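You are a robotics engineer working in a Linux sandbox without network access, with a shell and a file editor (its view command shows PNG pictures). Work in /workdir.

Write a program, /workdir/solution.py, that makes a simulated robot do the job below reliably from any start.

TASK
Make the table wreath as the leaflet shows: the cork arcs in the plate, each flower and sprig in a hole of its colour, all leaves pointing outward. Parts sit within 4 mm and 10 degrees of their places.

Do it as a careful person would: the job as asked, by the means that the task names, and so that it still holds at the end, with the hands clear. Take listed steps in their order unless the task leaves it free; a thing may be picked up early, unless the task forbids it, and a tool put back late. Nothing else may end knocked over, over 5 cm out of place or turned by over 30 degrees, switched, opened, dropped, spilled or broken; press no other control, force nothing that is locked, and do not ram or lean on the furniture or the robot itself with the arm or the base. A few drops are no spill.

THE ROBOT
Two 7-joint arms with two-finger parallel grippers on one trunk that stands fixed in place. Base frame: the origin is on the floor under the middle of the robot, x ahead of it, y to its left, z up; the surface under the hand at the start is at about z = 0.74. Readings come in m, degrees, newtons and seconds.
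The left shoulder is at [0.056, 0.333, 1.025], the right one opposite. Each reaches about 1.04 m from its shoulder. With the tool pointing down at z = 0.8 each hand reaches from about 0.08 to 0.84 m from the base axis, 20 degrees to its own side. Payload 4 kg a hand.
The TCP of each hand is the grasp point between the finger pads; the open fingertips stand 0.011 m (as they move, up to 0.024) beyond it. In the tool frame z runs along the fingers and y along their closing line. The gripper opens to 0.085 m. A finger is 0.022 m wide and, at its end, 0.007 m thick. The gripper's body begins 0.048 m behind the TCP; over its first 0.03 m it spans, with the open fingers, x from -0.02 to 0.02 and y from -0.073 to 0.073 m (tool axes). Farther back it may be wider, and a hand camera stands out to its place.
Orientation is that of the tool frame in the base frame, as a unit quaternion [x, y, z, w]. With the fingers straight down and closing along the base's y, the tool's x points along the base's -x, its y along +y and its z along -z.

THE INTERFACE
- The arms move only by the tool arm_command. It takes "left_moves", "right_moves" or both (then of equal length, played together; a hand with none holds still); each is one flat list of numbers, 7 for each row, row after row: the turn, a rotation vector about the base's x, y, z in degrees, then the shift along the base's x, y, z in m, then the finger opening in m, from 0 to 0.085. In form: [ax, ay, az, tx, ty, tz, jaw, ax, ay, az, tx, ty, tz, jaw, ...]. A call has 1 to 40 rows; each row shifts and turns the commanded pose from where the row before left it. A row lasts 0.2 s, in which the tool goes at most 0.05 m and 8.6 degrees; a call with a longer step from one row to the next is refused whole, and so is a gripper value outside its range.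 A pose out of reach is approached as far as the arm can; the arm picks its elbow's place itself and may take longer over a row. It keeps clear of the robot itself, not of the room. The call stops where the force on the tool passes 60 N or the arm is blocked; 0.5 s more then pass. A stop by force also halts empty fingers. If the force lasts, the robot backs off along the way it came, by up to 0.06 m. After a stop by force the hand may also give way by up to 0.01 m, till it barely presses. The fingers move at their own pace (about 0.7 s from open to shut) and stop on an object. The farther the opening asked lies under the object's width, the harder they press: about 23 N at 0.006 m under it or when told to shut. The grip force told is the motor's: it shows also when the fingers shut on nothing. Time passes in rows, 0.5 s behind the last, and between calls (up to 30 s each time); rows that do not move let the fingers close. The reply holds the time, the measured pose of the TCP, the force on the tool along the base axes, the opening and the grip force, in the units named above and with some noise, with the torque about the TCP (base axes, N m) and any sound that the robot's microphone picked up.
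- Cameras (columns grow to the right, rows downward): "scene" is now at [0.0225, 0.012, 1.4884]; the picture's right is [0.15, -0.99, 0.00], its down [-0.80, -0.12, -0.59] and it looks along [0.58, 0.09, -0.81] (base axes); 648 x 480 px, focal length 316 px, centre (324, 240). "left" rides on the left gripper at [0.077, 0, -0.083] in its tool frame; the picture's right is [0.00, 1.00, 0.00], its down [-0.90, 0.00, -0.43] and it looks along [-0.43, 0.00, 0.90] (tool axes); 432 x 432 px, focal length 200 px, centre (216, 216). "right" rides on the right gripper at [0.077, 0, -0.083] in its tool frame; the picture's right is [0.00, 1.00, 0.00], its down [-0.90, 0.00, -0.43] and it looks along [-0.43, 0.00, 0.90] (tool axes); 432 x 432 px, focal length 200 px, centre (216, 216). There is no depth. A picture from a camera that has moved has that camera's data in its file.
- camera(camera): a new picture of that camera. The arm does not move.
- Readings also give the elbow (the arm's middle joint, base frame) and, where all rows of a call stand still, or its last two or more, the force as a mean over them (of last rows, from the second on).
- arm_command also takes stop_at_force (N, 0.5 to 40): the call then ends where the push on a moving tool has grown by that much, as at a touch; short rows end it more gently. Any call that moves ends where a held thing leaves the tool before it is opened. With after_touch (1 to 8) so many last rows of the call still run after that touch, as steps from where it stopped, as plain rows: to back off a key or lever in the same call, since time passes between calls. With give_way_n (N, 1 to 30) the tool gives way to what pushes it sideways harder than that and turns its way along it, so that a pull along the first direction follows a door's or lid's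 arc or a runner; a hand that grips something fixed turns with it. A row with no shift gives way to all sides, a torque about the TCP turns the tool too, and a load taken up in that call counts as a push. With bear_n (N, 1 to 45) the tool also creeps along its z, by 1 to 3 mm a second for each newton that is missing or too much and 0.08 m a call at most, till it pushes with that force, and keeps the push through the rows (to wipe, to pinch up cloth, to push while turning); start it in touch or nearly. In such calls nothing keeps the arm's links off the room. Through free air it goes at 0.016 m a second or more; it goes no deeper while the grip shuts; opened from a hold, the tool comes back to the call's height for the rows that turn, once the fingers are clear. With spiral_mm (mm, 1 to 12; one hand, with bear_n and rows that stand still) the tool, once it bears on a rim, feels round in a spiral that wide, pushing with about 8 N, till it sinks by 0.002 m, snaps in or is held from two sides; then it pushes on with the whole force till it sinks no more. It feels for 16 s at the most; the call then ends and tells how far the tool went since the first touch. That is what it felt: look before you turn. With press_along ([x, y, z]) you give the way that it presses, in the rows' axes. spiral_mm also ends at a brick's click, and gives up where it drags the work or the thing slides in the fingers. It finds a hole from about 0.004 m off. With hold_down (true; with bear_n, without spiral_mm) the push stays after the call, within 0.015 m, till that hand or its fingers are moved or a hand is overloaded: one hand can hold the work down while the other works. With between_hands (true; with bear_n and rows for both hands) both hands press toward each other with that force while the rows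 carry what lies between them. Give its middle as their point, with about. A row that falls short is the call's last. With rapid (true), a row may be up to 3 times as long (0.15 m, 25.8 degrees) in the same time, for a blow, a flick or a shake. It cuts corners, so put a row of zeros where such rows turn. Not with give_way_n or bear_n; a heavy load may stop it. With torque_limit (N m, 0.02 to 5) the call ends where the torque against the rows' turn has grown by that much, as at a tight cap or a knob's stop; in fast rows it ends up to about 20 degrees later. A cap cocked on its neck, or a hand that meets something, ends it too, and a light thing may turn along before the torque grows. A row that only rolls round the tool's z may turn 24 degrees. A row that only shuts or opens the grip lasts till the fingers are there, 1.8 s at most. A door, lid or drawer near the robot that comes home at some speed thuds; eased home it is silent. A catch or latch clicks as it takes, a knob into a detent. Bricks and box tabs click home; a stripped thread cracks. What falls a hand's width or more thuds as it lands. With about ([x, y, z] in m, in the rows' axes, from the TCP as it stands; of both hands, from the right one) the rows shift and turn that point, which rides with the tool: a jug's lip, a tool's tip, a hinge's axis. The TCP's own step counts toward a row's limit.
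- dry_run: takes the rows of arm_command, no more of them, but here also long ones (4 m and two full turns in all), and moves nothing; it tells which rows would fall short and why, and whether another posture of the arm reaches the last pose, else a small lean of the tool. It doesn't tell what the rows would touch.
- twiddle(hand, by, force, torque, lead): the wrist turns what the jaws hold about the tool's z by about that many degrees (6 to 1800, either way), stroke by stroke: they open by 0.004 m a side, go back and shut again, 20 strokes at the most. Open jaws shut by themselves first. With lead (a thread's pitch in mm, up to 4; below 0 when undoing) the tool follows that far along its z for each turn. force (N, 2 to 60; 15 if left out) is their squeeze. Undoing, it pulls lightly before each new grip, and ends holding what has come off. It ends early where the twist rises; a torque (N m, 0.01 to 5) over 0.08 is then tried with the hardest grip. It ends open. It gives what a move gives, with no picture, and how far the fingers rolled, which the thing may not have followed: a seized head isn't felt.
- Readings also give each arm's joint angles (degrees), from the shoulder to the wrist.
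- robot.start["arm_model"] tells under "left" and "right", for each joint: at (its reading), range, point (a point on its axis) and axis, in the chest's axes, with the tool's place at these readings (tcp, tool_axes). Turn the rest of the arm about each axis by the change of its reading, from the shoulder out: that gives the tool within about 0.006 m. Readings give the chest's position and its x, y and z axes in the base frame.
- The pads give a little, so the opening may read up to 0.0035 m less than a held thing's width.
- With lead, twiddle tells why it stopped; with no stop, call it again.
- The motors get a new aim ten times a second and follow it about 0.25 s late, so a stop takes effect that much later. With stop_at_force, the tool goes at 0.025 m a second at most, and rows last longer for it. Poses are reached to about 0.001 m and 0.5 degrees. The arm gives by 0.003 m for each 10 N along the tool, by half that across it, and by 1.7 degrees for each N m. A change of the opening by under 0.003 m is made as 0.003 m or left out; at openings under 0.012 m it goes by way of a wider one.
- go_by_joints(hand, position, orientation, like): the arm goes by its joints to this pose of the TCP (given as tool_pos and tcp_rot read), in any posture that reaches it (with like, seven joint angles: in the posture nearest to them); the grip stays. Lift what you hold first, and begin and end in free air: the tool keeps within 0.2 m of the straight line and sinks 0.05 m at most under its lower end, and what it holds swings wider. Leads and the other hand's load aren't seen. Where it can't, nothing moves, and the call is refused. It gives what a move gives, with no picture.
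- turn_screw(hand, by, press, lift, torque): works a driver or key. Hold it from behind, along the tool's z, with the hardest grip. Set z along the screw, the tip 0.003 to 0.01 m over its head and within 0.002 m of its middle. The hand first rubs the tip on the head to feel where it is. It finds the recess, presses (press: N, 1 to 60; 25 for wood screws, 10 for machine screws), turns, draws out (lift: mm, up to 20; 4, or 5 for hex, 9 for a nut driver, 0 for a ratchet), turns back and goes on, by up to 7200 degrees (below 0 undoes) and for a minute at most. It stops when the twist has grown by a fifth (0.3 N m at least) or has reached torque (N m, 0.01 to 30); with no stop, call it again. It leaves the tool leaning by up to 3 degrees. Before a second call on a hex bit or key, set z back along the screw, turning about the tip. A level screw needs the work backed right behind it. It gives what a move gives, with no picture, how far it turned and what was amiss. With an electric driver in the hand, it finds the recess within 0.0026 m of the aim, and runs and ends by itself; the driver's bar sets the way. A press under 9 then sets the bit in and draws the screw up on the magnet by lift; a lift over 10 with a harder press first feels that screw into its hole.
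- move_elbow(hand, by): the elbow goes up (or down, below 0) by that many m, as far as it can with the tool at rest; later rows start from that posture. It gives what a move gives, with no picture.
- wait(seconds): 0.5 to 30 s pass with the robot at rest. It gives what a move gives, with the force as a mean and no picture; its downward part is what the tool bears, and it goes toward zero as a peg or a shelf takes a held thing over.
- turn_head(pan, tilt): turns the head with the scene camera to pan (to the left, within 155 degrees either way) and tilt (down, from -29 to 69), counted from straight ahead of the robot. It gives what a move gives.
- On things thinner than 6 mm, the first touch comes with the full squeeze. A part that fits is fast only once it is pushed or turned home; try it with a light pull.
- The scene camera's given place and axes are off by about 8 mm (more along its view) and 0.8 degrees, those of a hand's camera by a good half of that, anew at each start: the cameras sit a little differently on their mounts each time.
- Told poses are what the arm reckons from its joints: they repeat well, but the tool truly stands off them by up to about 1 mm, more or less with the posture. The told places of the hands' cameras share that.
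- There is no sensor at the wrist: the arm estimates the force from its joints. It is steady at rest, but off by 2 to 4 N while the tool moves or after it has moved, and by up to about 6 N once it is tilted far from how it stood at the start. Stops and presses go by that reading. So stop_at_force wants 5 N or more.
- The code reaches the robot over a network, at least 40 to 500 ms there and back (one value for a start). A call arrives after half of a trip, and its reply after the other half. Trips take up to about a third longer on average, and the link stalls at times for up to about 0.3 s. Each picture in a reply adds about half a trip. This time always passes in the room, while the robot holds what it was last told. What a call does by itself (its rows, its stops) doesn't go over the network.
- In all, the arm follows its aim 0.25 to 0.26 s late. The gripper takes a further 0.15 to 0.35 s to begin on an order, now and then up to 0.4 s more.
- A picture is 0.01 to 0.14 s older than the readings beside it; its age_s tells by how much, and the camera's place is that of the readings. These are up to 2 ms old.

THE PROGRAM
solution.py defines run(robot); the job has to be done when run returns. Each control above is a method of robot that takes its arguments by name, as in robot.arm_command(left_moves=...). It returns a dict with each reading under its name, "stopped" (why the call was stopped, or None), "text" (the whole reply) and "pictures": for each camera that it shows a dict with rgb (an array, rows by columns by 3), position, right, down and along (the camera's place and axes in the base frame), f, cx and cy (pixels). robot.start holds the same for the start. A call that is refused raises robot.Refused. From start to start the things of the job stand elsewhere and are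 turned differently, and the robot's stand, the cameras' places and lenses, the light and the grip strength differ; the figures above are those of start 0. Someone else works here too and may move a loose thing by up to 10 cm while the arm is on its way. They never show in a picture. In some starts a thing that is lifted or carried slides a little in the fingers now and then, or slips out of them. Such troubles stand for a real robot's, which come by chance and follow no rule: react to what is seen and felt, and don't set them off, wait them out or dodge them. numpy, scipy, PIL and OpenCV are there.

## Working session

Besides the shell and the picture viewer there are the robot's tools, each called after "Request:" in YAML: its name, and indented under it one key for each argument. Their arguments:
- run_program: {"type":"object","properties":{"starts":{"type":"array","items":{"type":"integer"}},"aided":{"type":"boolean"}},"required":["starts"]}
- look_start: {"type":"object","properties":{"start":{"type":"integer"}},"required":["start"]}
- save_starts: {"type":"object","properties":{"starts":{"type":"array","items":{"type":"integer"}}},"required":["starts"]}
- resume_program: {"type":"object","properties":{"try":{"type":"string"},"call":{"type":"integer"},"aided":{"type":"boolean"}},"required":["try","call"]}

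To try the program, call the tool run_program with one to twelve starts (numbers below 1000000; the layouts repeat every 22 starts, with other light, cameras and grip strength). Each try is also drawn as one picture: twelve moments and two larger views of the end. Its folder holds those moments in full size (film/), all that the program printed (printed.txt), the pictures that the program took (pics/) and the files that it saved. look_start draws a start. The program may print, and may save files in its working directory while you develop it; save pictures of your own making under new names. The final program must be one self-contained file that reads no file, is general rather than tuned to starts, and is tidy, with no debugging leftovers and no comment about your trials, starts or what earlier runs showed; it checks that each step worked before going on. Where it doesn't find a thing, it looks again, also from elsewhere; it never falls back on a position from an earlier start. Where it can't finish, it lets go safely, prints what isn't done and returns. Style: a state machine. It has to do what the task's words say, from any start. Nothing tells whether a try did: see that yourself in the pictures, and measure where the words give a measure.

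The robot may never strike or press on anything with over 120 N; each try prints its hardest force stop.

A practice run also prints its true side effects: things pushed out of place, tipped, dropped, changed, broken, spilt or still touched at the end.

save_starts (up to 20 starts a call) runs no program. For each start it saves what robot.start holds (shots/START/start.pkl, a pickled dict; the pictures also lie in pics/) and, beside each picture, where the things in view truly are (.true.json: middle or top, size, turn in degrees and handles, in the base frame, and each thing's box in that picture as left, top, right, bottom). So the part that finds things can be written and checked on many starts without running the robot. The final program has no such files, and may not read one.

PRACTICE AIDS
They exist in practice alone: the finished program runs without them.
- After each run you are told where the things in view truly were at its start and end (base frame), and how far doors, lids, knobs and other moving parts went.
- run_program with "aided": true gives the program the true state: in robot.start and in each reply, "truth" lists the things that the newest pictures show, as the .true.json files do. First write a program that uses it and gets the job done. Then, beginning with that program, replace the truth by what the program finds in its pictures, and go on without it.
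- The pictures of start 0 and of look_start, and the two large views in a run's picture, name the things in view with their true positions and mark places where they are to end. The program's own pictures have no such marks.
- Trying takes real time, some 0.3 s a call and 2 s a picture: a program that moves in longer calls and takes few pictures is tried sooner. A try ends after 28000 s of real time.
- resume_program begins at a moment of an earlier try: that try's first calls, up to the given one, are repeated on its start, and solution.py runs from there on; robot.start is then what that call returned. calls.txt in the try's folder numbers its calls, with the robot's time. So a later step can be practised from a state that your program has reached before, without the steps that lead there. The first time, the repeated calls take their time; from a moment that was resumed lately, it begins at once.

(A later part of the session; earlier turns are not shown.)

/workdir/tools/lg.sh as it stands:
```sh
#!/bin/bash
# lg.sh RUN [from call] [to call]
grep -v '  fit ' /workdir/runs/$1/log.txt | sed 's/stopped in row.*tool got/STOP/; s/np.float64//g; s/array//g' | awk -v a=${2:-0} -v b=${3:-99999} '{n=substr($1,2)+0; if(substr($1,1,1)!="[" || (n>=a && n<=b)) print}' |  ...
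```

```bash
cd /workdir; ls; ls runs | tail -8; wc -l src/*; ls runs/014_start3; W=170 tools/lg.sh 014_start3 | grep -v 'shift\|File\|^  \|\] [a-z_]*$' | head -150
```

```text
__pycache__
exp
pics
runs
shots
solution.py
src
start0
tmp
tools
009_start3
009_start7
010_start0
011_start0
012_start0
013_start0
014_start3
014_start5
    94 src/a_head.py
    71 src/b_kin.py
    63 src/b_tool.py
   132 src/c_vision.py
   200 src/d_bench.py
   192 src/e_rig.py
   375 src/f_parts.py
   156 src/f_world.py
   113 src/g_travel.py
   259 src/h_plan.py
   546 src/z_job.py
  2201 total
calls.pkl
calls.txt
film
film.png
log.txt
pics
printed.txt
show_0142_part.png
show_0153_held.png
show_0166_exam30.png
show_0177_part.png
show_0188_held.png
show_0201_exam22.png
show_0213_part.png
show_0224_held.png
show_0240_held.png
show_0253_exam32.png
show_0262_part.png
show_0275_held.png
show_0288_held.png
show_0299_exam10.png
show_0307_part.png
show_0318_held.png
show_0331_held.png
show_0344_exam00.png
show_0352_part.png
show_0365_held.png
show_0378_held.png
show_0388_exam02.png
show_0397_part.png
show_0410_held.png
show_0423_held.png
show_0436_exam12.png
show_0444_part.png
show_0456_held.png
show_0469_exam20.png
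show_0483_exam00.png
show_0483_exam02.png
show_0483_exam10.png
show_0483_exam12.png
show_0483_exam20.png
show_0483_exam22.png
show_0483_exam30.png
show_0483_exam32.png
show_0493_part.png
show_0506_held.png
show_0517_exam01.png
show_0524_part.png
show_0535_held.png
show_0545_exam11.png
show_0552_part.png
show_0563_held.png
show_0576_exam21.png
show_0584_part.png
show_0600_held.png
show_0616_held.png
show_0626_exam31.png
show_0634_part.png
show_0645_held.png
show_0666_exam13.png
show_0674_part.png
show_0686_held.png
show_0699_exam03.png
show_0707_part.png
show_0720_held.png
show_0730_exam33.png
show_0738_part.png
show_0751_held.png
show_0762_exam23.png
show_0775_exam00.png
show_0775_exam01.png
show_0775_exam02.png
show_0775_exam03.png
show_0775_exam10.png
show_0775_exam11.png
show_0775_exam12.png
show_0775_exam13.png
show_0775_exam20.png
show_0775_exam21.png
show_0775_exam22.png
show_0775_exam23.png
show_0775_exam30.png
show_0775_exam31.png
show_0775_exam32.png
show_0775_exam33.png
show_0795_exam00.png
show_0795_exam01.png
show_0795_exam02.png
show_0795_exam03.png
show_0795_exam10.png
show_0795_exam11.png
show_0795_exam12.png
show_0795_exam13.png
show_0795_exam20.png
show_0795_exam21.png
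show_0795_exam22.png
show_0795_exam23.png
show_0795_exam30.png
show_0795_exam31.png
show_0795_exam32.png
show_0795_exam33.png
solution.py
state_0000.pkl
state_0032.pkl
state_0055.pkl
state_0074.pkl
state_0093.pkl
state_0112.pkl
state_0135.pkl
state_0166.pkl
state_0170.pkl
state_0201.pkl
state_0205.pkl
state_0253.pkl
state_0299.pkl
state_0344.pkl
state_0388.pkl
state_0436.pkl
state_0469.pkl
state_0483.pkl
state_0517.pkl
state_0545.pkl
state_0576.pkl
state_0626.pkl
state_0666.pkl
state_0699.pkl
state_0730.pkl
state_0762.pkl
state_0780.pkl
state_0795.pkl
[32 t63 r57]   survey [ 0.5312 -0.0891] -2.5999999999999943 4 2 [9, 4, 4]
[32 t63 r60]   arc plan [1.2, 0.6, 0.3, 0.9]
[42 t108 r74]   gripped arc 0.0432 [-0.1 -0.3 -0.6]
[45 t112 r78]   arc in hand [ 1.1 -0.5  1.5] [0.  0.  0.1] plate [ 0.5322 -0.0875] -2.8000000000000114
[51 t119 r83]   arc over -1.6 None
[55 t124 r85]   arc seated [0.2 0.8 0.  0.8]
[55 t124 r87]   arc plan [1.2, 0.6, 1.1]
[63 t141 r93]   gripped arc 0.0427 [-0.4  0.1  0.3]
[66 t146 r97]   arc in hand [ 0.8 -0.6  0.3] [-0.   0.1 -0.5] plate [ 0.5325 -0.0907] -3.172893204969681
[70 t152 r101]   arc over -0.4 None
[74 t157 r104]   arc seated [0.2 0.3 0.3 0.3]
[74 t157 r106]   arc plan [1.3, 1.1]
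[82 t178 r116]   gripped arc 0.0432 [-0.1  0.3 -0.4]
[85 t187 r122]   arc in hand [-0.  -1.5  1.8] [ 0.   0.1 -0.6] plate [ 0.5312 -0.0874] -2.55442638522481
[89 t193 r127]   arc over -1.1 None
[93 t198 r131]   arc seated [-0.5 -0.4  0.  -0.4]
[93 t198 r132]   arc plan [1.5]
[101 t216 r141]   gripped arc 0.0427 [ 0.1  0.  -0.1]
[104 t226 r148]   arc in hand [ 1.7 -0.2  0.8] [ 0.  -0.2  0.8] plate [ 0.5327 -0.0907] -3.14566351036869
[108 t232 r153]   arc over -1.0 STOP
[112 t237 r155]   arc seated [ 0.8 -0.1  0.5 -0.1]
[135 t301 r187]   wreath [ 0.5316 -0.09  ] -3.0337263058906845 [(([ 0.11,  0.09,  0.01, -0.08, -0.07,  0.1 ,  0.02]), ([-1.6, -2.4,  7.1])), (([ 0.02,  0.04,  0.12,  0.13
[139 t312 r197]   pick right crown -15 1.7 access [1.2] [-14.  34. -32. 106.  41.  51.  43.]
[142 t321 r200]   part sprig [ 0.5011 -0.3496  0.7807] 5 [1464.42    0.71    0.01 1145.97] [ 0.1 -0.8 -1.6] [-2.4  0.8 -0.6]
[146 t327 r203]   gripped crown 0.0173 [-0.2 -0.2 -0.3]
[153 t343 r213]   held [0.39 0.08] mid [-0.5 -0.  16. ] moved [-0.3  0.1 -1. ] [-0.  -0.9  0.7]
[156 t350 r218]   rings (3, 0) 8 5 [-0.5 -0.3] [-0.5 -0.4]
[162 t357 r223]   over 0.4 STOP slide 0.0 lateral [-0.4  0.2 -0.4]
[166 t362 r225]   examine (3, 0) sprig [0.68 0.02] [ 1.6 -0.4  0.9] -0.9 1.6 
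[170 t370 r230] fetch_part: the sprig is not where it was
[174 t378 r239]   pick right crown 0 3.0 access [1.9] [-21.  48. -34.  79.  34.  64.  -6.]
[177 t390 r243]   part sprig [ 0.6063 -0.396   0.7871] 6 [1486.63    0.8     0.07 1472.77] [ 0.2  0.1 -0.5] [0.5 0.2 0.2]
[181 t396 r246]   gripped crown 0.0173 [-0.4 -0.1  0.7]
[188 t411 r256]   held [0.62 0.1 ] mid [-0.2  0.1 16. ] moved [0.2 0.1 0. ] [0.1 0.9 1.7]
[191 t418 r261]   rings (2, 2) 10 3 [-1.1 -0.4] [-1.1 -0.4]
[197 t425 r266]   over 0.6 None slide 0.0 lateral [-0.1  0.5 -0.6]
[201 t431 r269]   examine (2, 2) sprig [0.83 0.02] [-0.1  3.2 -0.6] 5.8 7.4 
[205 t439 r275] fetch_part: the sprig is not where it was
[209 t448 r280]   pick left leaf 75 5.4 access [0.5] [ 46.  60. -40.  61.  21.  50.  26.]
[213 t459 r284]   part sprig [ 0.2697 -0.3362  0.7494] 80 [376.72   0.63   0.07 242.26] [-0.4  0.  -0.3] [-0.3  0.4  0.6]
[217 t465 r287]   gripped leaf 0.0036 [-0.4 -0.   0. ]
[218 t467 r295]   handover crown 0 0.9 0.3 [-20.  65. -39.  68. -30.  78.  57.] [ 25.  27. -38.  92.  47.  49.  73.]
[224 t488 r311]   held [0.44 0.03] mid [-28.5  17.7  25.3] moved [-0.6 -0.1 -0.3] [ 0.6 -1.1 -0.5]
[231 t496 r318]   gripped crown 0.0175 [-0.3  0.4 -0.4]
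[240 t521 r339]   held [0.41 0.07] mid [-1.3 -0.1 17.6] moved [-2.  -0.2  0.7] [ 0.6  1.2 -0.6]
[243 t527 r344]   rings (3, 2) 8 4 [0.3 0.7] [0.2 0.7]
[249 t534 r351]   over 0.2 None slide 0.0 lateral [ 0.2  0.5 -0.2]
[253 t540 r355]   examine (3, 2) sprig [0.72 0.01] [2.2 1.8 0. ] -1.4 5.1 TRUE [0.63, -0.162, 0.776] {'tilt': 0} twist -0.2
[259 t555 r366]   pick right leaf 50 5.4 access [0.6] [ -7.  60. -19.  47.  23.  75.  17.]
[262 t565 r372]   part sprig [ 0.7198 -0.3984  0.7498] 79 [178.11   0.55   0.21 219.72] [ 0.1  0.1 -0.6] [ 1.2 -0.3  0.6]
[268 t573 r379]   gripped leaf 0.0036 [ 0.1 -0.4 -0.3]
[269 t575 r388]   handover crown 15 0.9 0.5 [ 17.  37. -38.  93.  33.  38.  72.] [-18.  53. -29.  71. -26.  79. -19.]
[275 t592 r403]   held [0.49 0.05] mid [-21.5  17.6  35.9] moved [ 0.6 -0.4 -1. ] [ 0.2 -1.  -0.1]
[279 t599 r409]   gripped crown 0.0173 [-0.6  0.3 -0.8]
[288 t624 r430]   held [0.42 0.11] mid [-0.8  0.1 18.2] moved [-0.9  0.3  1.1] [ 0.  -0.   1.4]
[291 t630 r436]   rings (1, 0) 13 5 [0.4 0.3] [0.3 0.3]
[295 t636 r443]   over -0.7 None slide 0.0 lateral [-0.3  0.1  0.7]
[299 t641 r447]   examine (1, 0) sprig [0.75 0.02] [ 2.7 -1.2 -0.7] 2.2 6.8 
[304 t652 r458]   pick right crown 0 0.9 access [0.] [-38.  25. -16. 116.   2.  44.   5.]
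[307 t660 r463]   part sprig [ 0.3823 -0.4486  0.7878] 7 [1572.04    0.81    0.04 1516.08] [0.1 0.2 0.1] [ 0.5  0.5 -0.2]
[311 t667 r467]   gripped crown 0.0175 [ 0.5  0.2 -0.2]
[318 t684 r485]   held [0.62 0.13] mid [14.4  0.2 16.7] moved [14.   0.5 -0.1] [ 0.   7.8 37.1]
[321 t692 r493]   rings (0, 0) 8 4 [0.5 1.1] [0.5 1.1]
[324 t695 r496]   over 18.4 STOP slide 0.0 lateral [ -0.4  -0.3 -18.4]
[324 t695 r496] plant: the sprig did not go into its hole
[331 t711 r510]   held [0.63 0.09] mid [ 1.1 -0.1 17.7] moved [-13.3  -0.3   0.9] [ -0.6  -9.2 -34.9]
[334 t717 r515]   rings (0, 0) 9 3 [ 0.2 -0.1] [ 0.2 -0.2]
[340 t724 r521]   over 0.7 None slide 0.0 lateral [-0.6  0.5 -0.7]
[344 t730 r525]   examine (0, 0) sprig [0.83 0.02] [ 0.8 -2.6  1.2] -0.8 10.6 TRUE [0.654, -0.071, 0.775] {'tilt': 4} twist 3.8
[349 t739 r532]   pick right leaf 50 4.9 access [0.1] [-35.  44. -23.  83.  14.  65. -83.]
[352 t746 r535]   part sprig [ 0.4966 -0.4777  0.75  ] 79 [249.     0.59   0.15 265.94] [-0.5 -0.  -1.2] [-3.7 -0.1  1.9]
[359 t755 r540]   gripped leaf 0.0036 [ 0.4  0.3 -0.3]
[360 t757 r547]   handover crown 15 1.0 0.6 [ 18.  37. -38.  93.  33.  38.  72.] [-19.  53. -29.  71. -26.  79. -19.]
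[365 t777 r560]   held [0.47 0.05] mid [-21.8  17.5  34.3] moved [ 0.6  0.3 -2.5] [ 0.  -3.4  0.3]
[369 t784 r565]   gripped crown 0.0175 [-0.3 -0.2 -0.1]
[378 t808 r583]   held [0.44 0.07] mid [-0.5  0.  18.4] moved [-0.3  0.   1.5] [ 2.6  0.8 -3.2]
[381 t816 r588]   rings (0, 2) 11 3 [-0.2 -1.2] [-0.2 -1.2]
[384 t820 r593]   over -1.2 None slide 0.0 lateral [0.  0.5 1.2]
[388 t825 r600]   examine (0, 2) sprig [0.75 0.01] [-1.4  1.   0.1] -0.5 2.7 
[394 t840 r609]   pick right leaf 50 4.6 access [0.] [-29.  49. -29.  74.  28.  58.  45.]
[397 t849 r613]   part sprig [ 0.6433 -0.5213  0.7488] 79 [241.9    0.59   0.16 218.34] [0.  0.3 0.1] [-0.8  0.9 -0.7]
[404 t858 r617]   gripped leaf 0.0036 [ 0.2 -0.   0. ]
[405 t860 r623]   handover crown 0 1.0 0.3 [ 13.  38. -42.  94.  37.  38. 100.] [-35.  54. -33.  97. -46.  61.  33.]
[410 t874 r632]   held [0.44 0.04] mid [-23.   17.1  34.6] moved [-0.8 -0.5 -1.9] [ 0.3 -0.3  0.5]
[414 t880 r636]   gripped crown 0.0173 [ 0.   0.6 -0.2]
[418 t895 r646]   REFUSED go_by_joints it found no way there; nothing moved
[423 t906 r654]   held [0.38 0.11] mid [ 0.  -0.1 17.2] moved [-0.1  0.   0.9] [1.2 0.8 1.7]
[426 t913 r660]   rings (1, 2) 7 4 [-0.1  0.3] [-0.   0.3]
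[432 t920 r665]   over -0.6 None slide 0.0 lateral [0.1 0.5 0.6]
[436 t924 r669]   examine (1, 2) sprig [0.71 0.01] [0.9 2.  0.5] 0.3 4.9 
[441 t935 r678]   pick right crown -30 5.3 access [1.4] [-67.  17. -16. 133. -16.  38.  39.]
[444 t947 r683]   part sprig [ 0.2712 -0.4708  0.7722] 34 [1110.49    0.64    0.    873.38] [0.2 0.2 0.1] [ 0.4 -0.4  0.3]
[448 t953 r686]   gripped crown 0.0173 [ 0.1 -0.  -0.3]
[450 t960 r691]   REFUSED go_by_joints it found no way there; nothing moved
[452 t966 r697]   REFUSED go_by_joints it found no way there; nothing moved
[456 t980 r707]   held [0.47 0.09] mid [-0.1  0.1 15.8] moved [-0.3  0.  -1.2] [1.3 1.4 3.5]
[460 t994 r715]   rings (2, 0) 5 3 [-0.2  0.7] [-0.4  0.7]
[465 t999 r723]   over 0.2 None slide 0.0 lateral [-0.9  0.3 -0.2]
[469 t1005 r727]   examine (2, 0) sprig [0.54 0.07] [ 2.1 -0.2 -3.1] 6.2 5.8 TRUE [0.41, -0.108, 0.775] {'tilt': 4} twist 3.8
[483 t1043 r747]   examine (3, 0) sprig [0.82 0.01] [-0.5 -1.9 -2.5] 0.1 0.6 
[483 t1043 r748]   examine (2, 2) sprig [0.71 0.01] [ 0.4 -1.2  0.6] 0.7 2.9 
[483 t1043 r748]   examine (3, 2) sprig [0.76 0.01] [-0.9 -0.8 -0.6] -0.6 0.5 TRUE [0.63, -0.162, 0.776] {'tilt': 1} twist -0.2
[483 t1043 r749]   examine (1, 0) sprig [0.75 0.02] [ 1.4  1.  -3.5] 0.8 3.6 
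[483 t1043 r749]   examine (0, 0) sprig [0.8  0.01] [0.7 0.4 1.7] 3.0 3.8 TRUE [0.654, -0.07, 0.775] {'tilt': 4} twist 3.8
[483 t1043 r750]   examine (0, 2) sprig [0.73 0.01] [ 1.4  0.3 -0.8] 0.7 2.7 
[483 t1043 r750]   examine (1, 2) sprig [0.74 0.01] [ 0.2  0.5 -1.7] 1.4 0.7 
[483 t1043 r751]   examine (2, 0) sprig [0.79 0.01] [-0.7  0.4 -2. ] 3.8 0.6 TRUE [0.41, -0.108, 0.775] {'tilt': 4} twist 3.8
[489 t1071 r772]   pick left crown 15 1.0 access [0.2] [ -7.  55. -23.  60.  10.  55.  14.]
[493 t1085 r778]   part rose [0.7513 0.2227 0.7777] 6 [675.47   0.91   0.     0.  ] [ 0.4  0.1 -0.3] [ 0.3  0.4 -0.1]
[497 t1091 r781]   gripped crown 0.0379 [ 0.2 -0.3 -0.1]
[506 t1113 r799]   held [0.77 0.01] mid [ 0. -0. 14.] moved [-0.2 -0.2  0.1] [5.  0.9 0.6]
[509 t1121 r807]   rings (0, 1) 5 2 [ 0.6 -0.3] [ 0.5 -0.6]
[513 t1126 r813]   over -1.3 None slide 0.0 lateral [-0.1 -0.2  1.3]
[517 t1131 r817]   examine (0, 1) rose [0.88 0.01] [ 0.6 -0.7 -0.3] 0.0 0.0 
[521 t1140 r825]   pick left crown 0 0.4 access [0.] [-29.  41. -35.  95.  28.  54. -17.]
[524 t1146 r828]   part rose [0.5361 0.3879 0.7789] 0 [628.18   0.87   0.01   0.  ] [ 0.5 -0.1  0.1] [ 0.  0. -0.]
[528 t1152 r830]   gripped crown 0.0391 [ 0.4 -0.   0. ]
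[535 t1167 r846]   held [0.77 0.01] mid [-1.5  0.1 15.3] moved [-2.   0.   1.7] [  2.9   1.9 -13.1]
[538 t1174 r853]   rings (1, 1) 5 2 [-0.1  0.4] [-0.2  0.4]
[541 t1178 r857]   over -1.5 None slide 0.0 lateral [ 0.3 -0.5  1.5]
[545 t1183 r861]   examine (1, 1) rose [0.88 0.01] [0.3 0.7 0.5] 0.0 0.0 TRUE [0.485, -0.008, 0.778] {'tilt': 0}
[549 t1191 r870]   pick left crown 0 0.5 access [0.] [-29.  27. -28. 118.  19.  40.  21.]
[552 t1198 r874]   part rose [0.417  0.3773 0.7785] 0 [632.95   0.87   0.01   0.  ] [ 0.6 -0.3  0.6] [0. 0. 0.]
[556 t1205 r878]   gripped crown 0.0365 [-0.  -0.   0.4]
[563 t1222 r896]   held [0.73 0.02] mid [-0.9  0.  15. ] moved [-0.9 -0.   1.7] [ 1.5 -0.1  3.7]
[566 t1229 r904]   rings (2, 1) 4 2 [ 0.  -0.7] [-0.  -0.9]
[572 t1236 r911]   over -1.5 None slide 0.0 lateral [-0.1  0.2  1.5]
[576 t1240 r915]   examine (2, 1) rose [0.89 0.01] [-0.3 -0.9 -0.4] 0.0 0.0 TRUE [0.452, -0.137, 0.778] {'tilt': 0}
[580 t1248 r924]   pick right crown 15 1.5 access [0.2] [ 62.  62. -23.  44.  26.  63. -22.]
[584 t1259 r929]   part rose [0.34   0.3764 0.7784] 0 [684.39   0.92   0.     0.  ] [0.1 0.  0.1] [0. 0. 0.]
[589 t1267 r933]   gripped crown 0.0384 [-0.3  0.   0.5]
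[600 t1290 r954]   held [0.81 0.01] mid [ 0.3 -0.1 13.5] moved [0.3 0.1 0.4] [-2.5 -2.7  6. ]
[603 t1296 r959]   rings (3, 1) 3 2 None [0.7 0.2]
[609 t1302 r964]   over 16.1 STOP slide 0.0 lateral [  0.1   0.8 -16.1]
[609 t1302 r964] plant: the rose did not go into its hole
[616 t1320 r978]   held [0.8  0.01] mid [ 0.1 -0.  13.8] moved [-0.2  0.1  0.3] [ 1.1 -0.9 -4.3]
[619 t1328 r984]   rings (3, 1) 3 1 None [-0.3 -0.9]
[622 t1333 r989]   over -0.2 STOP slide 0.0 lateral [0.5 0.  0.2]
[626 t1338 r992]   examine (3, 1) rose [0.89 0.01] [ 0.9 -0.1 -0.1] 0.0 0.0 TRUE [0.58, -0.17, 0.778] {'tilt': 0}
[631 t1349 r1002]   pick left crown 30 3.4 access [0.9] [ 20.  60. -28.  57.  45.  92.  37.]
[634 t1358 r1006]   part buttercup [0.5905 0.1752 0.7572] 60 [438.68   0.78   0.     0.  ] [ 0.3 -0.   0.4] [ 1.2 -0.4 -0.8]
[638 t1364 r1009]   gripped crown 0.0343 [-0.1  0.2 -0.2]
[645 t1388 r1031]   held [0.74 0.01] mid [-1.  -0.  13.4] moved [-0.9 -0.2 -0.9] [ 1.5 -0.5 -1.1]
[648 t1395 r1039]   rings (1, 3) 2 0 None []
[662 t1428 r1072]   over -1.3 None slide 0.0 lateral [0.3 0.3 1.3]
[666 t1433 r1077]   examine (1, 3) buttercup [0.86 0.01] [-0.1 -0.   0. ] 0.0 0.0 TRUE [0.443, -0.066, 0.778] {'tilt': 0}
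[671 t1446 r1087]   pick left crown 0 0.5 access [0.] [ -3.  57. -32.  58.  29.  72. -37.]
[674 t1452 r1091]   part buttercup [0.6764 0.2217 0.7755] 1 [501.44   0.81   0.     0.  ] [ 0.5 -0.5 -0. ] [-1.2 -0.6 -0. ]
[679 t1459 r1096]   gripped crown 0.0348 [-0.2 -0.2 -0.1]
[686 t1477 r1117]   held [0.53 0.02] mid [ 0.3 -0.1 14.3] moved [ 0.5 -0.2  0.1] [ 0.9 -2.6 -8.9]
```

```bash
cd /workdir; cat src/z_job*
```

```text
# ---------------------------------------------------------------- the job

# Where each hand looks in a survey: x, y outward from the plate, and the view's azimuth (outward) and elevation.
SURVEY = ((0.70, 0.12, 0, 60), (0.76, 0.36, 30, 58), (0.56, 0.45, 60, 66), (0.52, 0.24, 110, 66),
          (0.36, 0.38, 150, 72), (0.48, 0.26, 200, 66), (0.34, 0.08, 240, 72))
# How each hand looks at the wreath: azimuth, elevation and distance.
MEASURING_VIEWS = ((220, 68, 0.26), (140, 76, 0.17), (60, 66, 0.24), (-30, 56, 0.18), (-90, 28, 0.24))
REVIEWING_VIEWS = ((60, 68, 0.24), (150, 72, 0.24), (230, 68, 0.24))
MOST_SETBACKS = 60


def fit_held_arc(view, tool, guess):
    """A held arc's pose in the tool frame from its rings, or None."""
    arc = tool @ guess
    rings = measure_rings(view, arc)
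    if len(rings) < 3:
        near = [found for found in find_arcs(view, arc[2, 3]) if same_arc(found, arc)]
        rings = measure_rings(view, near[0]) if near else {}
    if len(rings) < 3:
        return None
    pixels = view.project(np.array(list(rings.values())))[0]
    spread = np.array([5 * MM, 3 * MM, 2 * MM, 0.01, 0.08, 0.04])

    def slid(x):
        return pose((x * spread)[:3], Rotation.from_rotvec((x * spread)[3:]).as_matrix()) @ guess

    def residuals(x):
        return np.append((view.project(apply(tool @ slid(x), HOLES[list(rings)]))[0] - pixels) / 0.25, x)

    return slid(least_squares(residuals, np.zeros(6)).x)


class Job:
    """The state machine.  Each state is a method that does one step, checks it and returns the next state."""

    def __init__(self, robot):
        self.rig, self.bench = Rig(robot), Bench()
        self.pilot = Pilot(self.bench)
        self.planner = Planner(self.rig, self.bench, self.pilot)
        self.hands = list(self.rig.hands.values())
        self.held, self.slot, self.own_view = None, None, None
        self.surveys, self.setbacks, self.tries_with_held = 0, 0, 0
        self.survey_due, self.wreath_measured = True, False
        self.reviewed, self.adjustments, self.awry = set(), Counter(), []
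        self.trouble_spots = []

    def run(self):
        state = self.choose
        while state:
            _state(self, state)  # DEV
            try:
                state = state()
            except (Setback, self.rig.robot.Refused, np.linalg.LinAlgError) as setback:
                print(f"{state.__name__}: {setback}")
                self.setbacks += 1
                state = None if state == self.finish else self.recover if self.setbacks < MOST_SETBACKS else self.finish
        self.report()

    # ---- helpers

    def take_turn(self, hand):
        self.pilot.rest(hand.other)
        return hand

    def hold(self, held):
        self.held = held
        for hand in self.hands:
            hand.load = np.zeros((0, 4))
        if held:
            held.hand.load = moved_balls(held.pose, held.kind.balls if held.kind else arc_balls())

    @staticmethod
    def grips(hand, grasp):
        return hand.jaw == 0 and max(0.6 * grasp.width, 1.2 * MM) - 1.5 * MM * (grasp.family == "stem") \
            < hand.opening < grasp.width + 5 * MM

    def check_hold(self):
        if not self.grips(self.held.hand, self.held.grasp):
            raise Setback("the thing has left the fingers")

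    def troubles_at(self, place):
        return sum(length((place - spot)[:2]) < 0.035 for spot in self.trouble_spots)

    def least_gap(self, place):
        """The room that the fingers must have there: less each time that taking a thing has failed."""
        return MM * (0.5 - 1.5 * min(self.troubles_at(place) - 1, 4))

    def wait_over(self, move):
        self.take_turn(move.hand).grip(move.grasp.wide)
        self.pilot.travel(move.hand, move.posture)
        return self.pilot.look(move.hand)

    def close_on(self, move, target):
        """Brings the open fingers round a thing and shuts them; draws back where that goes wrong."""
        hand, grasp = move.hand, move.grasp
        if hand.line(drawn_back(target, 0.035), step=0.025) and hand.line(target, step=5 * MM, stop_at_force=9):
            hand.settle(target, 0.6 * MM)
            hand.grip(0)
            print("  gripped", grasp.family, hand.opening, np.round(difference(hand.tool, target)[0] / MM, 1))  # DEV
            if self.grips(hand, grasp):
                return
            hand.grip(max(grasp.wide, hand.opening + 6 * MM))
        self.planner.failed.append(target)
        self.pilot.rise(hand, 0.035)
        raise Setback(f"the fingers did not get round the {grasp.family}")

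    def let_go(self, spare=8 * MM, back=0.03):
        hand = self.held.hand
        hand.grip(hand.opening + spare)
        self.hold(None)
        self.pilot.rise(hand, back)

    @staticmethod
    def press_down(hand, target, beyond):
        """Lowers the hand gently to the target and a little beyond; tells how far over it something bore it."""
        hand.line(shifted(target, -beyond * Z), step=2 * MM, stop_at_force=6)
        return hand.tool[2, 3] - target[2, 3]

    def views_of_wreath(self, hands, angles):
        views = []
        for hand in hands:
            self.take_turn(hand)
            views += [self.pilot.look_along(hand, self.bench.plate[:3, 3], distance, elevation, hand.side * azimuth)
                      for azimuth, elevation, distance in angles]
        for view in views:
            view.blank(self.bench.leaflet)
        return views

    def spot_from_afar(self):
        """Roughly where the plate is, by the head's camera, which looks round if need be."""
        pan, tilt = self.rig.readings["head pan, tilt"]
        for aside in (0, 25, -25):
            if aside:
                self.rig.readings = self.rig.robot.turn_head(pan=pan + aside, tilt=tilt)
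            view = self.rig.look("scene")
            plate = spot_plate([view])
            if plate is not None:
                return view, plate
        raise Setback("no plate in sight")

    def find_plate_again(self, hand):
        """Locates the plate afresh with a free hand, after it has not been where it was."""
        self.take_turn(hand)
        self.pilot.rest(hand)
        plate = self.spot_from_afar()[1]
        self.bench.locate_plate(self.pilot.look_round(hand, plate, 0.25, 70, 3))

    # ---- states

    def choose(self):
        """Picks the next step in the leaflet's order."""
        bench = self.bench
        if self.survey_due:
            return self.survey
        if len(bench.seated_arcs) < 4:
            return self.fetch_arc
        if not self.wreath_measured:
            return self.measure_wreath
        for kind in KINDS:
            if bench.free_holes(kind):
                return self.fetch_part
            if kind not in self.reviewed and kind is not ROSE:
                return self.review
        return self.finish

    def survey(self):
        """Looks over the whole table, each time from somewhat other places."""
        bench, pilot, first = self.bench, self.pilot, not self.rig.sightings
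        for hand in self.hands:
            pilot.rest(hand)
        scene, plate = self.spot_from_afar()
        if first and (leaflet := find_leaflet([scene], plate)) is not None:
            bench.leaflet = leaflet_balls(leaflet)
        shift = 0.04 * heading(137.5 * self.surveys) * min(self.surveys, 1)
        self.surveys += 1
        views = []
        for hand in self.hands:
            self.take_turn(hand)
            views += [pilot.look_along(hand, shift + (x, plate[1] + hand.side * y, TABLE), 0.35, elevation,
                                       hand.side * azimuth) for x, y, azimuth, elevation in SURVEY]
        if first:
            self.rig.calibrate(views, TABLE + ARC_HEIGHT)
        if (leaflet := find_leaflet(views, plate)) is not None:
            bench.leaflet = leaflet_balls(leaflet)
        for view in views:
            view.blank(bench.leaflet)
        bench.racks = find_racks(views) or bench.racks
        bench.locate_plate(views)
        bench.loose_arcs = bench.locate_arcs(views) if len(bench.seated_arcs) < 4 else []
        bench.draw_relief()
        bench.locate_parts(views, np.array([np.mean(SEARCH_X), bench.plate[1, 3], TABLE]), (0.4, 0.59))
        print("  survey", bench.plate[:2, 3], bearing(bench.plate[:3, 0]), len(bench.loose_arcs), len(bench.racks), [sum(p.kind is k for p in bench.loose_parts) for k in KINDS])  # DEV
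        self.survey_due = False
        return self.choose

    def fetch_arc(self):
        bench, planner = self.bench, self.planner
        if not bench.loose_arcs:
            self.survey_due = True
            raise Setback("no loose arc is known")
        far_first = sorted(range(4), key=lambda slot: -apply(bench.slot(slot), ARC_MIDDLE)[0])
        slots = [slot for slot in far_first[:2 if len(bench.seated_arcs) < 2 else 4] if slot not in bench.seated_arcs]
        arc, self.slot, move = planner.arc_move(bench.loose_arcs, slots, MM * (0.5 - min(self.setbacks, 5)))
        hand, view = move.hand, self.wait_over(move)
        bench.loose_arcs = [other for other in bench.loose_arcs if other is not arc]
        seen = refit_arc([view], arc)
        if seen is None or not same_arc(seen, arc, 6 * MM):
            self.survey_due = True
            raise Setback("the arc is not where it was")
        self.survey_due = True
        self.close_on(move, seen @ move.grasp.tool)
        self.survey_due, self.tries_with_held = False, 0
        self.hold(Held(hand, None, move.grasp, inverse(hand.tool) @ seen))
        bench.draw_relief()
        self.pilot.rise(hand)
        self.check_hold()
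        return self.seat_arc

    def seat_arc(self):
        """Measures the held arc and the plate in one picture, and lowers the arc into its quarter."""
        bench, held, hand = self.bench, self.held, self.take_turn(self.held.hand)
        self.pilot.go(hand, [bench.slot(self.slot) @ pose((-0.07, 0, 0.076)) @ inverse(held.pose)])
        self.check_hold()
        view = self.pilot.look(hand)
        in_hand = fit_held_arc(view, hand.tool, held.pose)
        if in_hand is None:
            raise Setback("the held arc's rings don't show")
        self.hold(held._replace(pose=in_hand))
        for piece in apply(hand.tool @ in_hand, ARC_PIECES):
            view.block(piece)
        before = bench.plate
        try:
            bench.locate_plate([view])
        except Setback:
            self.find_plate_again(hand.other)
            raise
        print("  arc in hand", np.round(difference(held.pose, in_hand)[0] / MM, 1), difference(held.pose, in_hand)[1].round(1), "plate", bench.plate[:2, 3], bearing(bench.plate[:3, 0]))  # DEV
        if length(difference(before, bench.plate)[0]) > 0.01:
            raise Setback("the plate was not where it had been")
        hand.line(shifted(bench.slot(self.slot) @ inverse(in_hand), 0.06 * Z))
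        for nudge in 1.2 * MM * np.array([0 * X, Y, -Y]):
            target = bench.slot(self.slot) @ pose(nudge) @ inverse(in_hand)
            hand.settle(shifted(target, 0.012 * Z))
            over = self.press_down(hand, target, 2 * MM)
            print("  arc over", round(over / MM, 1), self.rig.readings["stopped"])  # DEV
            if over < 2 * MM:
                break
            hand.line(shifted(target, 0.014 * Z))
            if (in_hand := fit_held_arc(self.pilot.look(hand), hand.tool, in_hand)) is None:
                raise Setback("the arc has slid in the fingers")
        else:
            raise Setback("the arc does not go into its place")
        self.let_go()
        return self.check_arc

    def check_arc(self):
        bench, slot = self.bench, self.bench.slot(self.slot)
        hand = min(self.hands, key=lambda one: length(one.tool[:3, 3] - slot[:3, 3]))
        hand.grip(OPEN)
        self.survey_due = True
        arc = refit_arc([self.pilot.look(hand)], slot)
        print("  arc seated", None if arc is None else (apply(inverse(slot) @ arc, HOLES[[0, 3]]) - HOLES[[0, 3]])[:, :2].ravel().round(4) / MM)  # DEV
        if arc is None or length(apply(arc, HOLES) - apply(slot, HOLES)).max() > 3 * MM:
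            raise Setback("the arc does not sit in its place")
        self.survey_due = False
        bench.seated_arcs[self.slot] = arc
        bench.draw_relief()
        return self.choose

    def measure_wreath(self):
        """Measures the holes with both hands, which also ties the hands' calibrations together."""
        bench = self.bench
        views = self.views_of_wreath(self.hands, MEASURING_VIEWS)
        self.rig.calibrate(views, CORK_TOP)
        bench.locate_plate(views)
        arcs = {slot: refit_arc(views, arc) for slot, arc in bench.seated_arcs.items()}
        bench.seated_arcs = {slot: arc for slot, arc in arcs.items() if arc is not None}
        print("  wreath", bench.plate[:2, 3], bearing(bench.plate[:3, 0]), [(hand.joint_offsets.round(2), (self.rig.mounts[hand.name][:3, 3] / MM).round(1)) for hand in self.hands])  # DEV
        if len(bench.seated_arcs) < 4:
            self.survey_due = True
            raise Setback("an arc is not in its place")
        bench.draw_relief()
        self.wreath_measured = True
        return self.choose

    def fetch_part(self):
        bench, kind = self.bench, next(kind for kind in KINDS if self.bench.free_holes(kind))
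        known = [part for part in bench.loose_parts if part.kind is kind]
        if not known:
            self.survey_due = True
            raise Setback(f"no loose {kind.name} is known")
        wanted = min(known, key=lambda part: self.troubles_at(part.middle) + length(part.middle - bench.plate[:3, 3]))
        looks = 2 + min(self.troubles_at(wanted.middle), 1)
        self.trouble_spots.append(wanted.middle)
        views = self.pilot.look_round(self.take_turn(self.planner.hand_for(wanted.middle)), wanted.centre, 0.16, 55, looks)
        bench.locate_parts(views, wanted.middle, (0.05, 0.05))
        near = [part for part in bench.loose_parts if part.kind is kind and length(part.middle - wanted.middle) < 0.05]
        if not near:
            raise Setback(f"the {kind.name} is not where it was")
        part = min(near, key=lambda part: length(part.middle - wanted.middle))
        move = self.planner.part_move(part, self.least_gap(wanted.middle))
        last = Silhouette(self.wait_over(move), kind, part.middle)
        seen = Fitter([last] + silhouettes_of(views, kind, part.middle), bench).refine(part.pose)
        fit = Fitter([last], bench).judge(seen)
        print("  part", kind.name, part.middle.round(4), round(part.tilt), np.round(fit[1:], 2), np.round(difference(part.pose, seen)[0] / MM, 1), difference(part.pose, seen)[1].round(1))  # DEV
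        _show("part", [last] + silhouettes_of(views, kind, part.middle), seen)  # DEV
        if fit.missed > 0.25 or fit.seen < 0.3 or length(Part(kind, seen).balls - part.balls).max() > 7 * MM:
            raise Setback(f"the {kind.name} does not lie as it seemed to")
        self.close_on(move, seen @ move.grasp.tool)
        bench.loose_parts = [other for other in bench.loose_parts if other is not part]
        self.hold(Held(move.hand, kind, move.grasp, inverse(move.hand.tool) @ seen))
        self.tries_with_held = 0
        self.pilot.rise(move.hand)
        self.check_hold()
        self.trouble_spots = [spot for spot in self.trouble_spots if length(spot - wanted.middle) > 0.02]
        return self.carry

    def carry(self):
        """Decides what to do with the thing in the hand."""
        self.check_hold()
        self.tries_with_held += 1
        if self.tries_with_held > 8:
            return self.put_down
        if not self.held.kind:
            return self.seat_arc
        return self.inspect if self.planner.planting(self.held) else self.hand_over

    def refit_held(self, sights):
        """Fits the held part anew to views, each given with the holding tool's pose at the time."""
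        held = self.held
        middle = apply(held.pose, held.kind.middle)
        fitter = Fitter([Silhouette(view, held.kind, middle, tool) for view, tool in sights],
                        pinched=held.kind.pinched[held.grasp.family])
        fit = fitter.best(slipped_poses(held.kind, held.pose, (tip_reach(held.grasp.width) - 6 * MM) * Z), 3)
        print("  held", np.round(fit[2:4], 2), "mid", np.round(apply(fit.pose, held.kind.middle) / MM, 1), "moved", np.round((apply(fit.pose, held.kind.middle) - middle) / MM, 1), difference(held.pose, fit.pose)[1].round(1))  # DEV
        _show("held", fitter.silhouettes, fit.pose)  # DEV
        if fit.missed > 0.18 or fit.seen < 0.2:
            raise Setback(f"the held {held.kind.name} does not show clearly")
        self.hold(held._replace(pose=fit.pose))

    def hand_over(self):
        giver, kind = self.take_turn(self.held.hand), self.held.kind
        posture, spun, move = self.planner.handover(self.held)
        self.hold(self.held._replace(pose=spun))
        taker = move.hand
        self.pilot.travel(giver, posture)
        self.check_hold()
        taker.grip(move.grasp.wide)
        self.pilot.travel(taker, move.posture)
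        self.refit_held([(self.rig.look(hand.name), giver.tool) for hand in (giver, taker)])
        if length(moved_balls(spun, kind.balls) - giver.load).max() > 7 * MM:
            return self.carry
        part = giver.tool @ self.held.pose
        self.close_on(move, part @ move.grasp.tool)
        giver.grip(giver.opening + 0.011)
        self.hold(Held(taker, kind, move.grasp, inverse(taker.tool) @ part))
        giver.line(drawn_back(giver.aim, 0.04), drawn_back(giver.aim, 0.1), step=0.02)
        return self.carry

    def inspect(self):
        """Has the other hand look at the stem from two sides, to know how the part sits in the fingers."""
        held, station = self.held, self.planner.station + 0.04 * Z
        hand, watcher = held.hand, held.hand.other
        seat = self.planner.planting(held)[1]
        yaws = np.arange(-180, 180, 15)
        stands = [pose(station - held.kind.middle, turn(Z, yaw) @ seat[:3, :3]) @ inverse(held.pose) for yaw in yaws]
        if length(hand.tool[:3, 3] - station) > 0.1:
            self.take_turn(hand)
        self.pilot.aim_camera(watcher, station - 0.02 * Z, 0.18 + 0.02 * (self.tries_with_held % 3 == 0), 0,
                              lambda azimuth: abs(wrap(azimuth + watcher.side * 95)) / 15)
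        first = yaws[self.pilot.go(hand, stands, np.abs(np.abs(yaws) - 90) / 25)]
        sights = [(self.rig.look(watcher.name), hand.tool)]
        self.pilot.go(hand, stands, np.abs(yaws) / 40 + np.maximum(70 - np.abs(wrap(yaws - first, 180)), 0) / 4)
        self.check_hold()
        self.own_view = self.rig.look(hand.name)
        self.refit_held(sights + [(self.rig.look(watcher.name), hand.tool), (self.own_view, hand.tool)])
        return self.plant if self.planner.planting(self.held) else self.carry

    def slide_since(self, earlier, view):
        return picture_shift(earlier, view, apply(self.held.hand.tool, self.held.hand.load[:, :3]))

    def plant(self):
        bench, held, hand = self.bench, self.held, self.take_turn(self.held.hand)
        hole, seat = self.planner.planting(held)
        target = seat @ inverse(held.pose)
        self.pilot.go(hand, [shifted(target, (HOVER + HOLE_DEPTH) * Z)])
        self.check_hold()
        view = self.rig.look(hand.name)
        if self.slide_since(self.own_view, view) > 1.0 * MM:
            raise Setback(f"the {held.kind.name} has slid in the fingers")
        offsets = bench.ring_offsets([view])
        near = [offset for other, offset in offsets.items() if length(bench.mouth(other) - bench.mouth(hole)) < 0.08]
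        print("  rings", hole, len(offsets), len(near), None if hole not in offsets else (offsets[hole][:2] / MM).round(1), near and (np.median(near, 0)[:2] / MM).round(1))  # DEV
        offset = offsets.get(hole, np.median(near, 0) if near else None)
        if offset is None or length(offset) > 3.5 * MM:
            before = bench.mouth(hole)
            self.find_plate_again(hand.other)
            if length(bench.mouth(hole) - before) > 2 * MM:
                raise Setback("the plate was not where it had been")
            self.take_turn(hand)
            self.pilot.go(hand, [shifted(target, (HOVER + HOLE_DEPTH) * Z)])
            offset = bench.mouth(hole) - before
        else:
            bench.shift_arc(hole[0], offset)
        target = shifted(target, offset)
        hand.settle(shifted(target, (HOLE_DEPTH + 4 * MM) * Z))
        over = self.press_down(hand, target, 1.5 * MM)
        slide = self.slide_since(view, self.rig.look(hand.name))
        print("  over", round(over / MM, 1), self.rig.readings["stopped"], "slide", round(slide / MM, 1), "lateral", (difference(hand.tool, target)[0] / MM).round(1))  # DEV
        self.check_hold()
        if over > 12 * MM or slide > 3.5 * MM:
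            raise Setback(f"the {held.kind.name} did not go into its hole")
        self.let_go()
        bench.planted[hole] = Part(held.kind, bench.seat(hole))
        self.slot = hole
        if over > 1.5 * MM:
            self.tamp(hand, hole)
        return self.check_planted

    def tamp(self, hand, hole):
        """Presses a part home with the shut fingers."""
        top = self.bench.mouth(hole) + (self.bench.planted[hole].kind.height - HOLE_DEPTH + tip_reach(0)) * Z
        targets = [pose(top, turn(Z, yaw) @ DOWN) for yaw in range(0, 360, 30)]
        hand.grip(0)
        target = targets[self.pilot.go(hand, [shifted(T, 0.03 * Z) for T in targets])]
        hand.line(shifted(target, 0.016 * Z))
        over = self.press_down(hand, target, 3 * MM)
        print("  tamped", round(over / MM, 1))  # DEV
        self.pilot.rise(hand)

    def examine(self, views, hole):
        """The part in the hole as the views show it, or None where it is not there."""
        bench, kind = self.bench, self.bench.planted[hole].kind
        seat = bench.seat(hole)
        silhouettes = silhouettes_of(views, kind, apply(seat, kind.middle))
        if not silhouettes:
            return None
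        guesses = [seat @ pose(axes=turn(Z, yaw)) for yaw in range(0, 360, 10 if kind.leafy else 360)]
        fit = Fitter(silhouettes, bench).best(guesses, 1)
        part = Part(kind, fit.pose)
        off = part.middle - apply(seat, kind.middle)
        if len(silhouettes) == 1:
            off = np.cross(off, unit(silhouettes[0].view.eye - part.middle))
        print("  examine", hole, kind.name, np.round(fit[2:4], 2), (off / MM).round(1), round(wrap(bearing(part.pose[:3, 0]) - bearing(seat[:3, 0])), 1), round(part.tilt, 1), _truth(part.centre, bench))  # DEV
        _show("exam%d%d" % hole, silhouettes, fit.pose)  # DEV
        return part if fit.seen > 0.35 and fit.missed < 0.25 and length(off[:2]) < 7 * MM and off[2] < 0.014 else None

    def check_planted(self):
        hole, mouth = self.slot, self.bench.mouth(self.slot)
        hand = min(self.hands, key=lambda one: length(one.tool[:3, 3] - mouth))
        hand.grip(OPEN)
        if not (self.examine([self.pilot.look(hand)], hole)
                or self.examine(self.pilot.look_round(hand, mouth, 0.17, 62), hole)):
            self.survey_due = True
            raise Setback(f"the {self.bench.planted.pop(hole).kind.name} does not stand in its hole")
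        return self.choose

    def review(self):
        """Looks at all that is planted, and lists what is missing, stands proud or is turned."""
        bench = self.bench
        views = self.views_of_wreath(self.hands, REVIEWING_VIEWS)
        bench.locate_plate(views)
        final = not any(bench.free_holes(kind) for kind in KINDS)
        self.awry = []
        for hole in list(bench.planted):
            part = self.examine(views, hole)
            if part:
                bench.planted[hole] = part
                if bench.stands_proud(hole) or bench.twist(hole) > (6.5 if final else 4.5):
                    self.awry.append(hole)
            else:
                self.survey_due = True
                del bench.planted[hole]
        if any(self.adjustments[hole] < 2 for hole in self.awry):
            return self.adjust
        if not self.survey_due:
            self.reviewed.add(BUTTERCUP if final else SPRIG)
        return self.choose

    def adjust(self):
        """Presses home each part that stands proud, and turns each sprig whose leaf is off."""
        bench = self.bench
        for hole in [hole for hole in self.awry if self.adjustments[hole] < 2]:
            self.adjustments[hole] += 1
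            if bench.stands_proud(hole):
                self.tamp(self.take_turn(self.planner.hand_for(bench.mouth(hole))), hole)
                continue
            move = self.planner.adjusting_move(hole)
            self.wait_over(move)
            self.close_on(move, move.target)
            mouth, spin = bench.mouth(hole), bearing(bench.seat(hole)[:3, 0]) - bearing(bench.planted[hole].pose[:3, 0])
            move.hand.settle(flat_pose(mouth, spin) @ pose(-mouth) @ move.target)
            move.hand.grip(move.hand.opening + 8 * MM)
            self.pilot.rise(move.hand, 0.03)
            bench.planted[hole] = Part(SPRIG, bench.seat(hole))
        return self.choose

    def put_down(self):
        """Lays the held thing on the freest spot of the table beside the plate."""
        bench, hand = self.bench, self.take_turn(self.held.hand)
        spots = [bench.plate[:3, 3] + (dx, side * dy, TABLE - CORK_TOP)
                 for dx in (0, 0.05, 0.1) for dy in (0.18, 0.2) for side in (-1, 1)]
        targets, costs = [], []
        for spot, yaw in itertools.product(spots, range(0, 360, 45)):
            T = pose(spot, turn(Z, yaw) @ DOWN @ turn(Y, 0 if self.held.kind else -self.held.grasp.lean))
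            load = moved_balls(T, hand.load)
            T = shifted(T, (FLIGHT + 5 * MM - min(headroom(T, hand.boxes), (load[:, 2] - load[:, 3]).min() - TABLE)) * Z)
            gaps = cKDTree(bench.obstacles(spot)[:, :2]).query(load[:, :2])[0] - load[:, 3]
            targets.append(T)
            costs.append(200 * max(0.03 - gaps.min(), 0))
        self.pilot.go(hand, targets, np.array(costs))
        self.press_down(hand, shifted(hand.tool, -(FLIGHT + 4 * MM) * Z), 0.0)
        self.let_go(0.014)
        self.survey_due = True
        return self.choose

    def recover(self):
        """Gets the hands clear after a setback, and goes on with what is still held."""
        if self.held and not self.grips(self.held.hand, self.held.grasp):
            self.held.hand.grip(self.held.grasp.wide)
            self.hold(None)
            self.survey_due = True
        for hand in self.hands:
            self.pilot.rise(hand)
        return self.carry if self.held else self.choose

    def finish(self):
        if self.held:
            self.put_down()
        for hand in self.hands:
            self.pilot.rise(hand)
            self.pilot.rest(hand)

    def report(self):
        bench = self.bench
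        missing = {"arc": 4 - len(bench.seated_arcs)}
        for kind in KINDS:
            missing[kind.name] = 4 * HOLE_COLOURS.count(kind.hole) - sum(p.kind is kind for p in bench.planted.values())
        undone = [f"{count} {name}(s) not in place" for name, count in missing.items() if count]
        undone += [f"{len(self.awry)} part(s) awry"] if self.awry else []
        print("Not done: " + ", ".join(undone) if undone else "The wreath is made.")


def run(robot):
    Job(robot).run()
```

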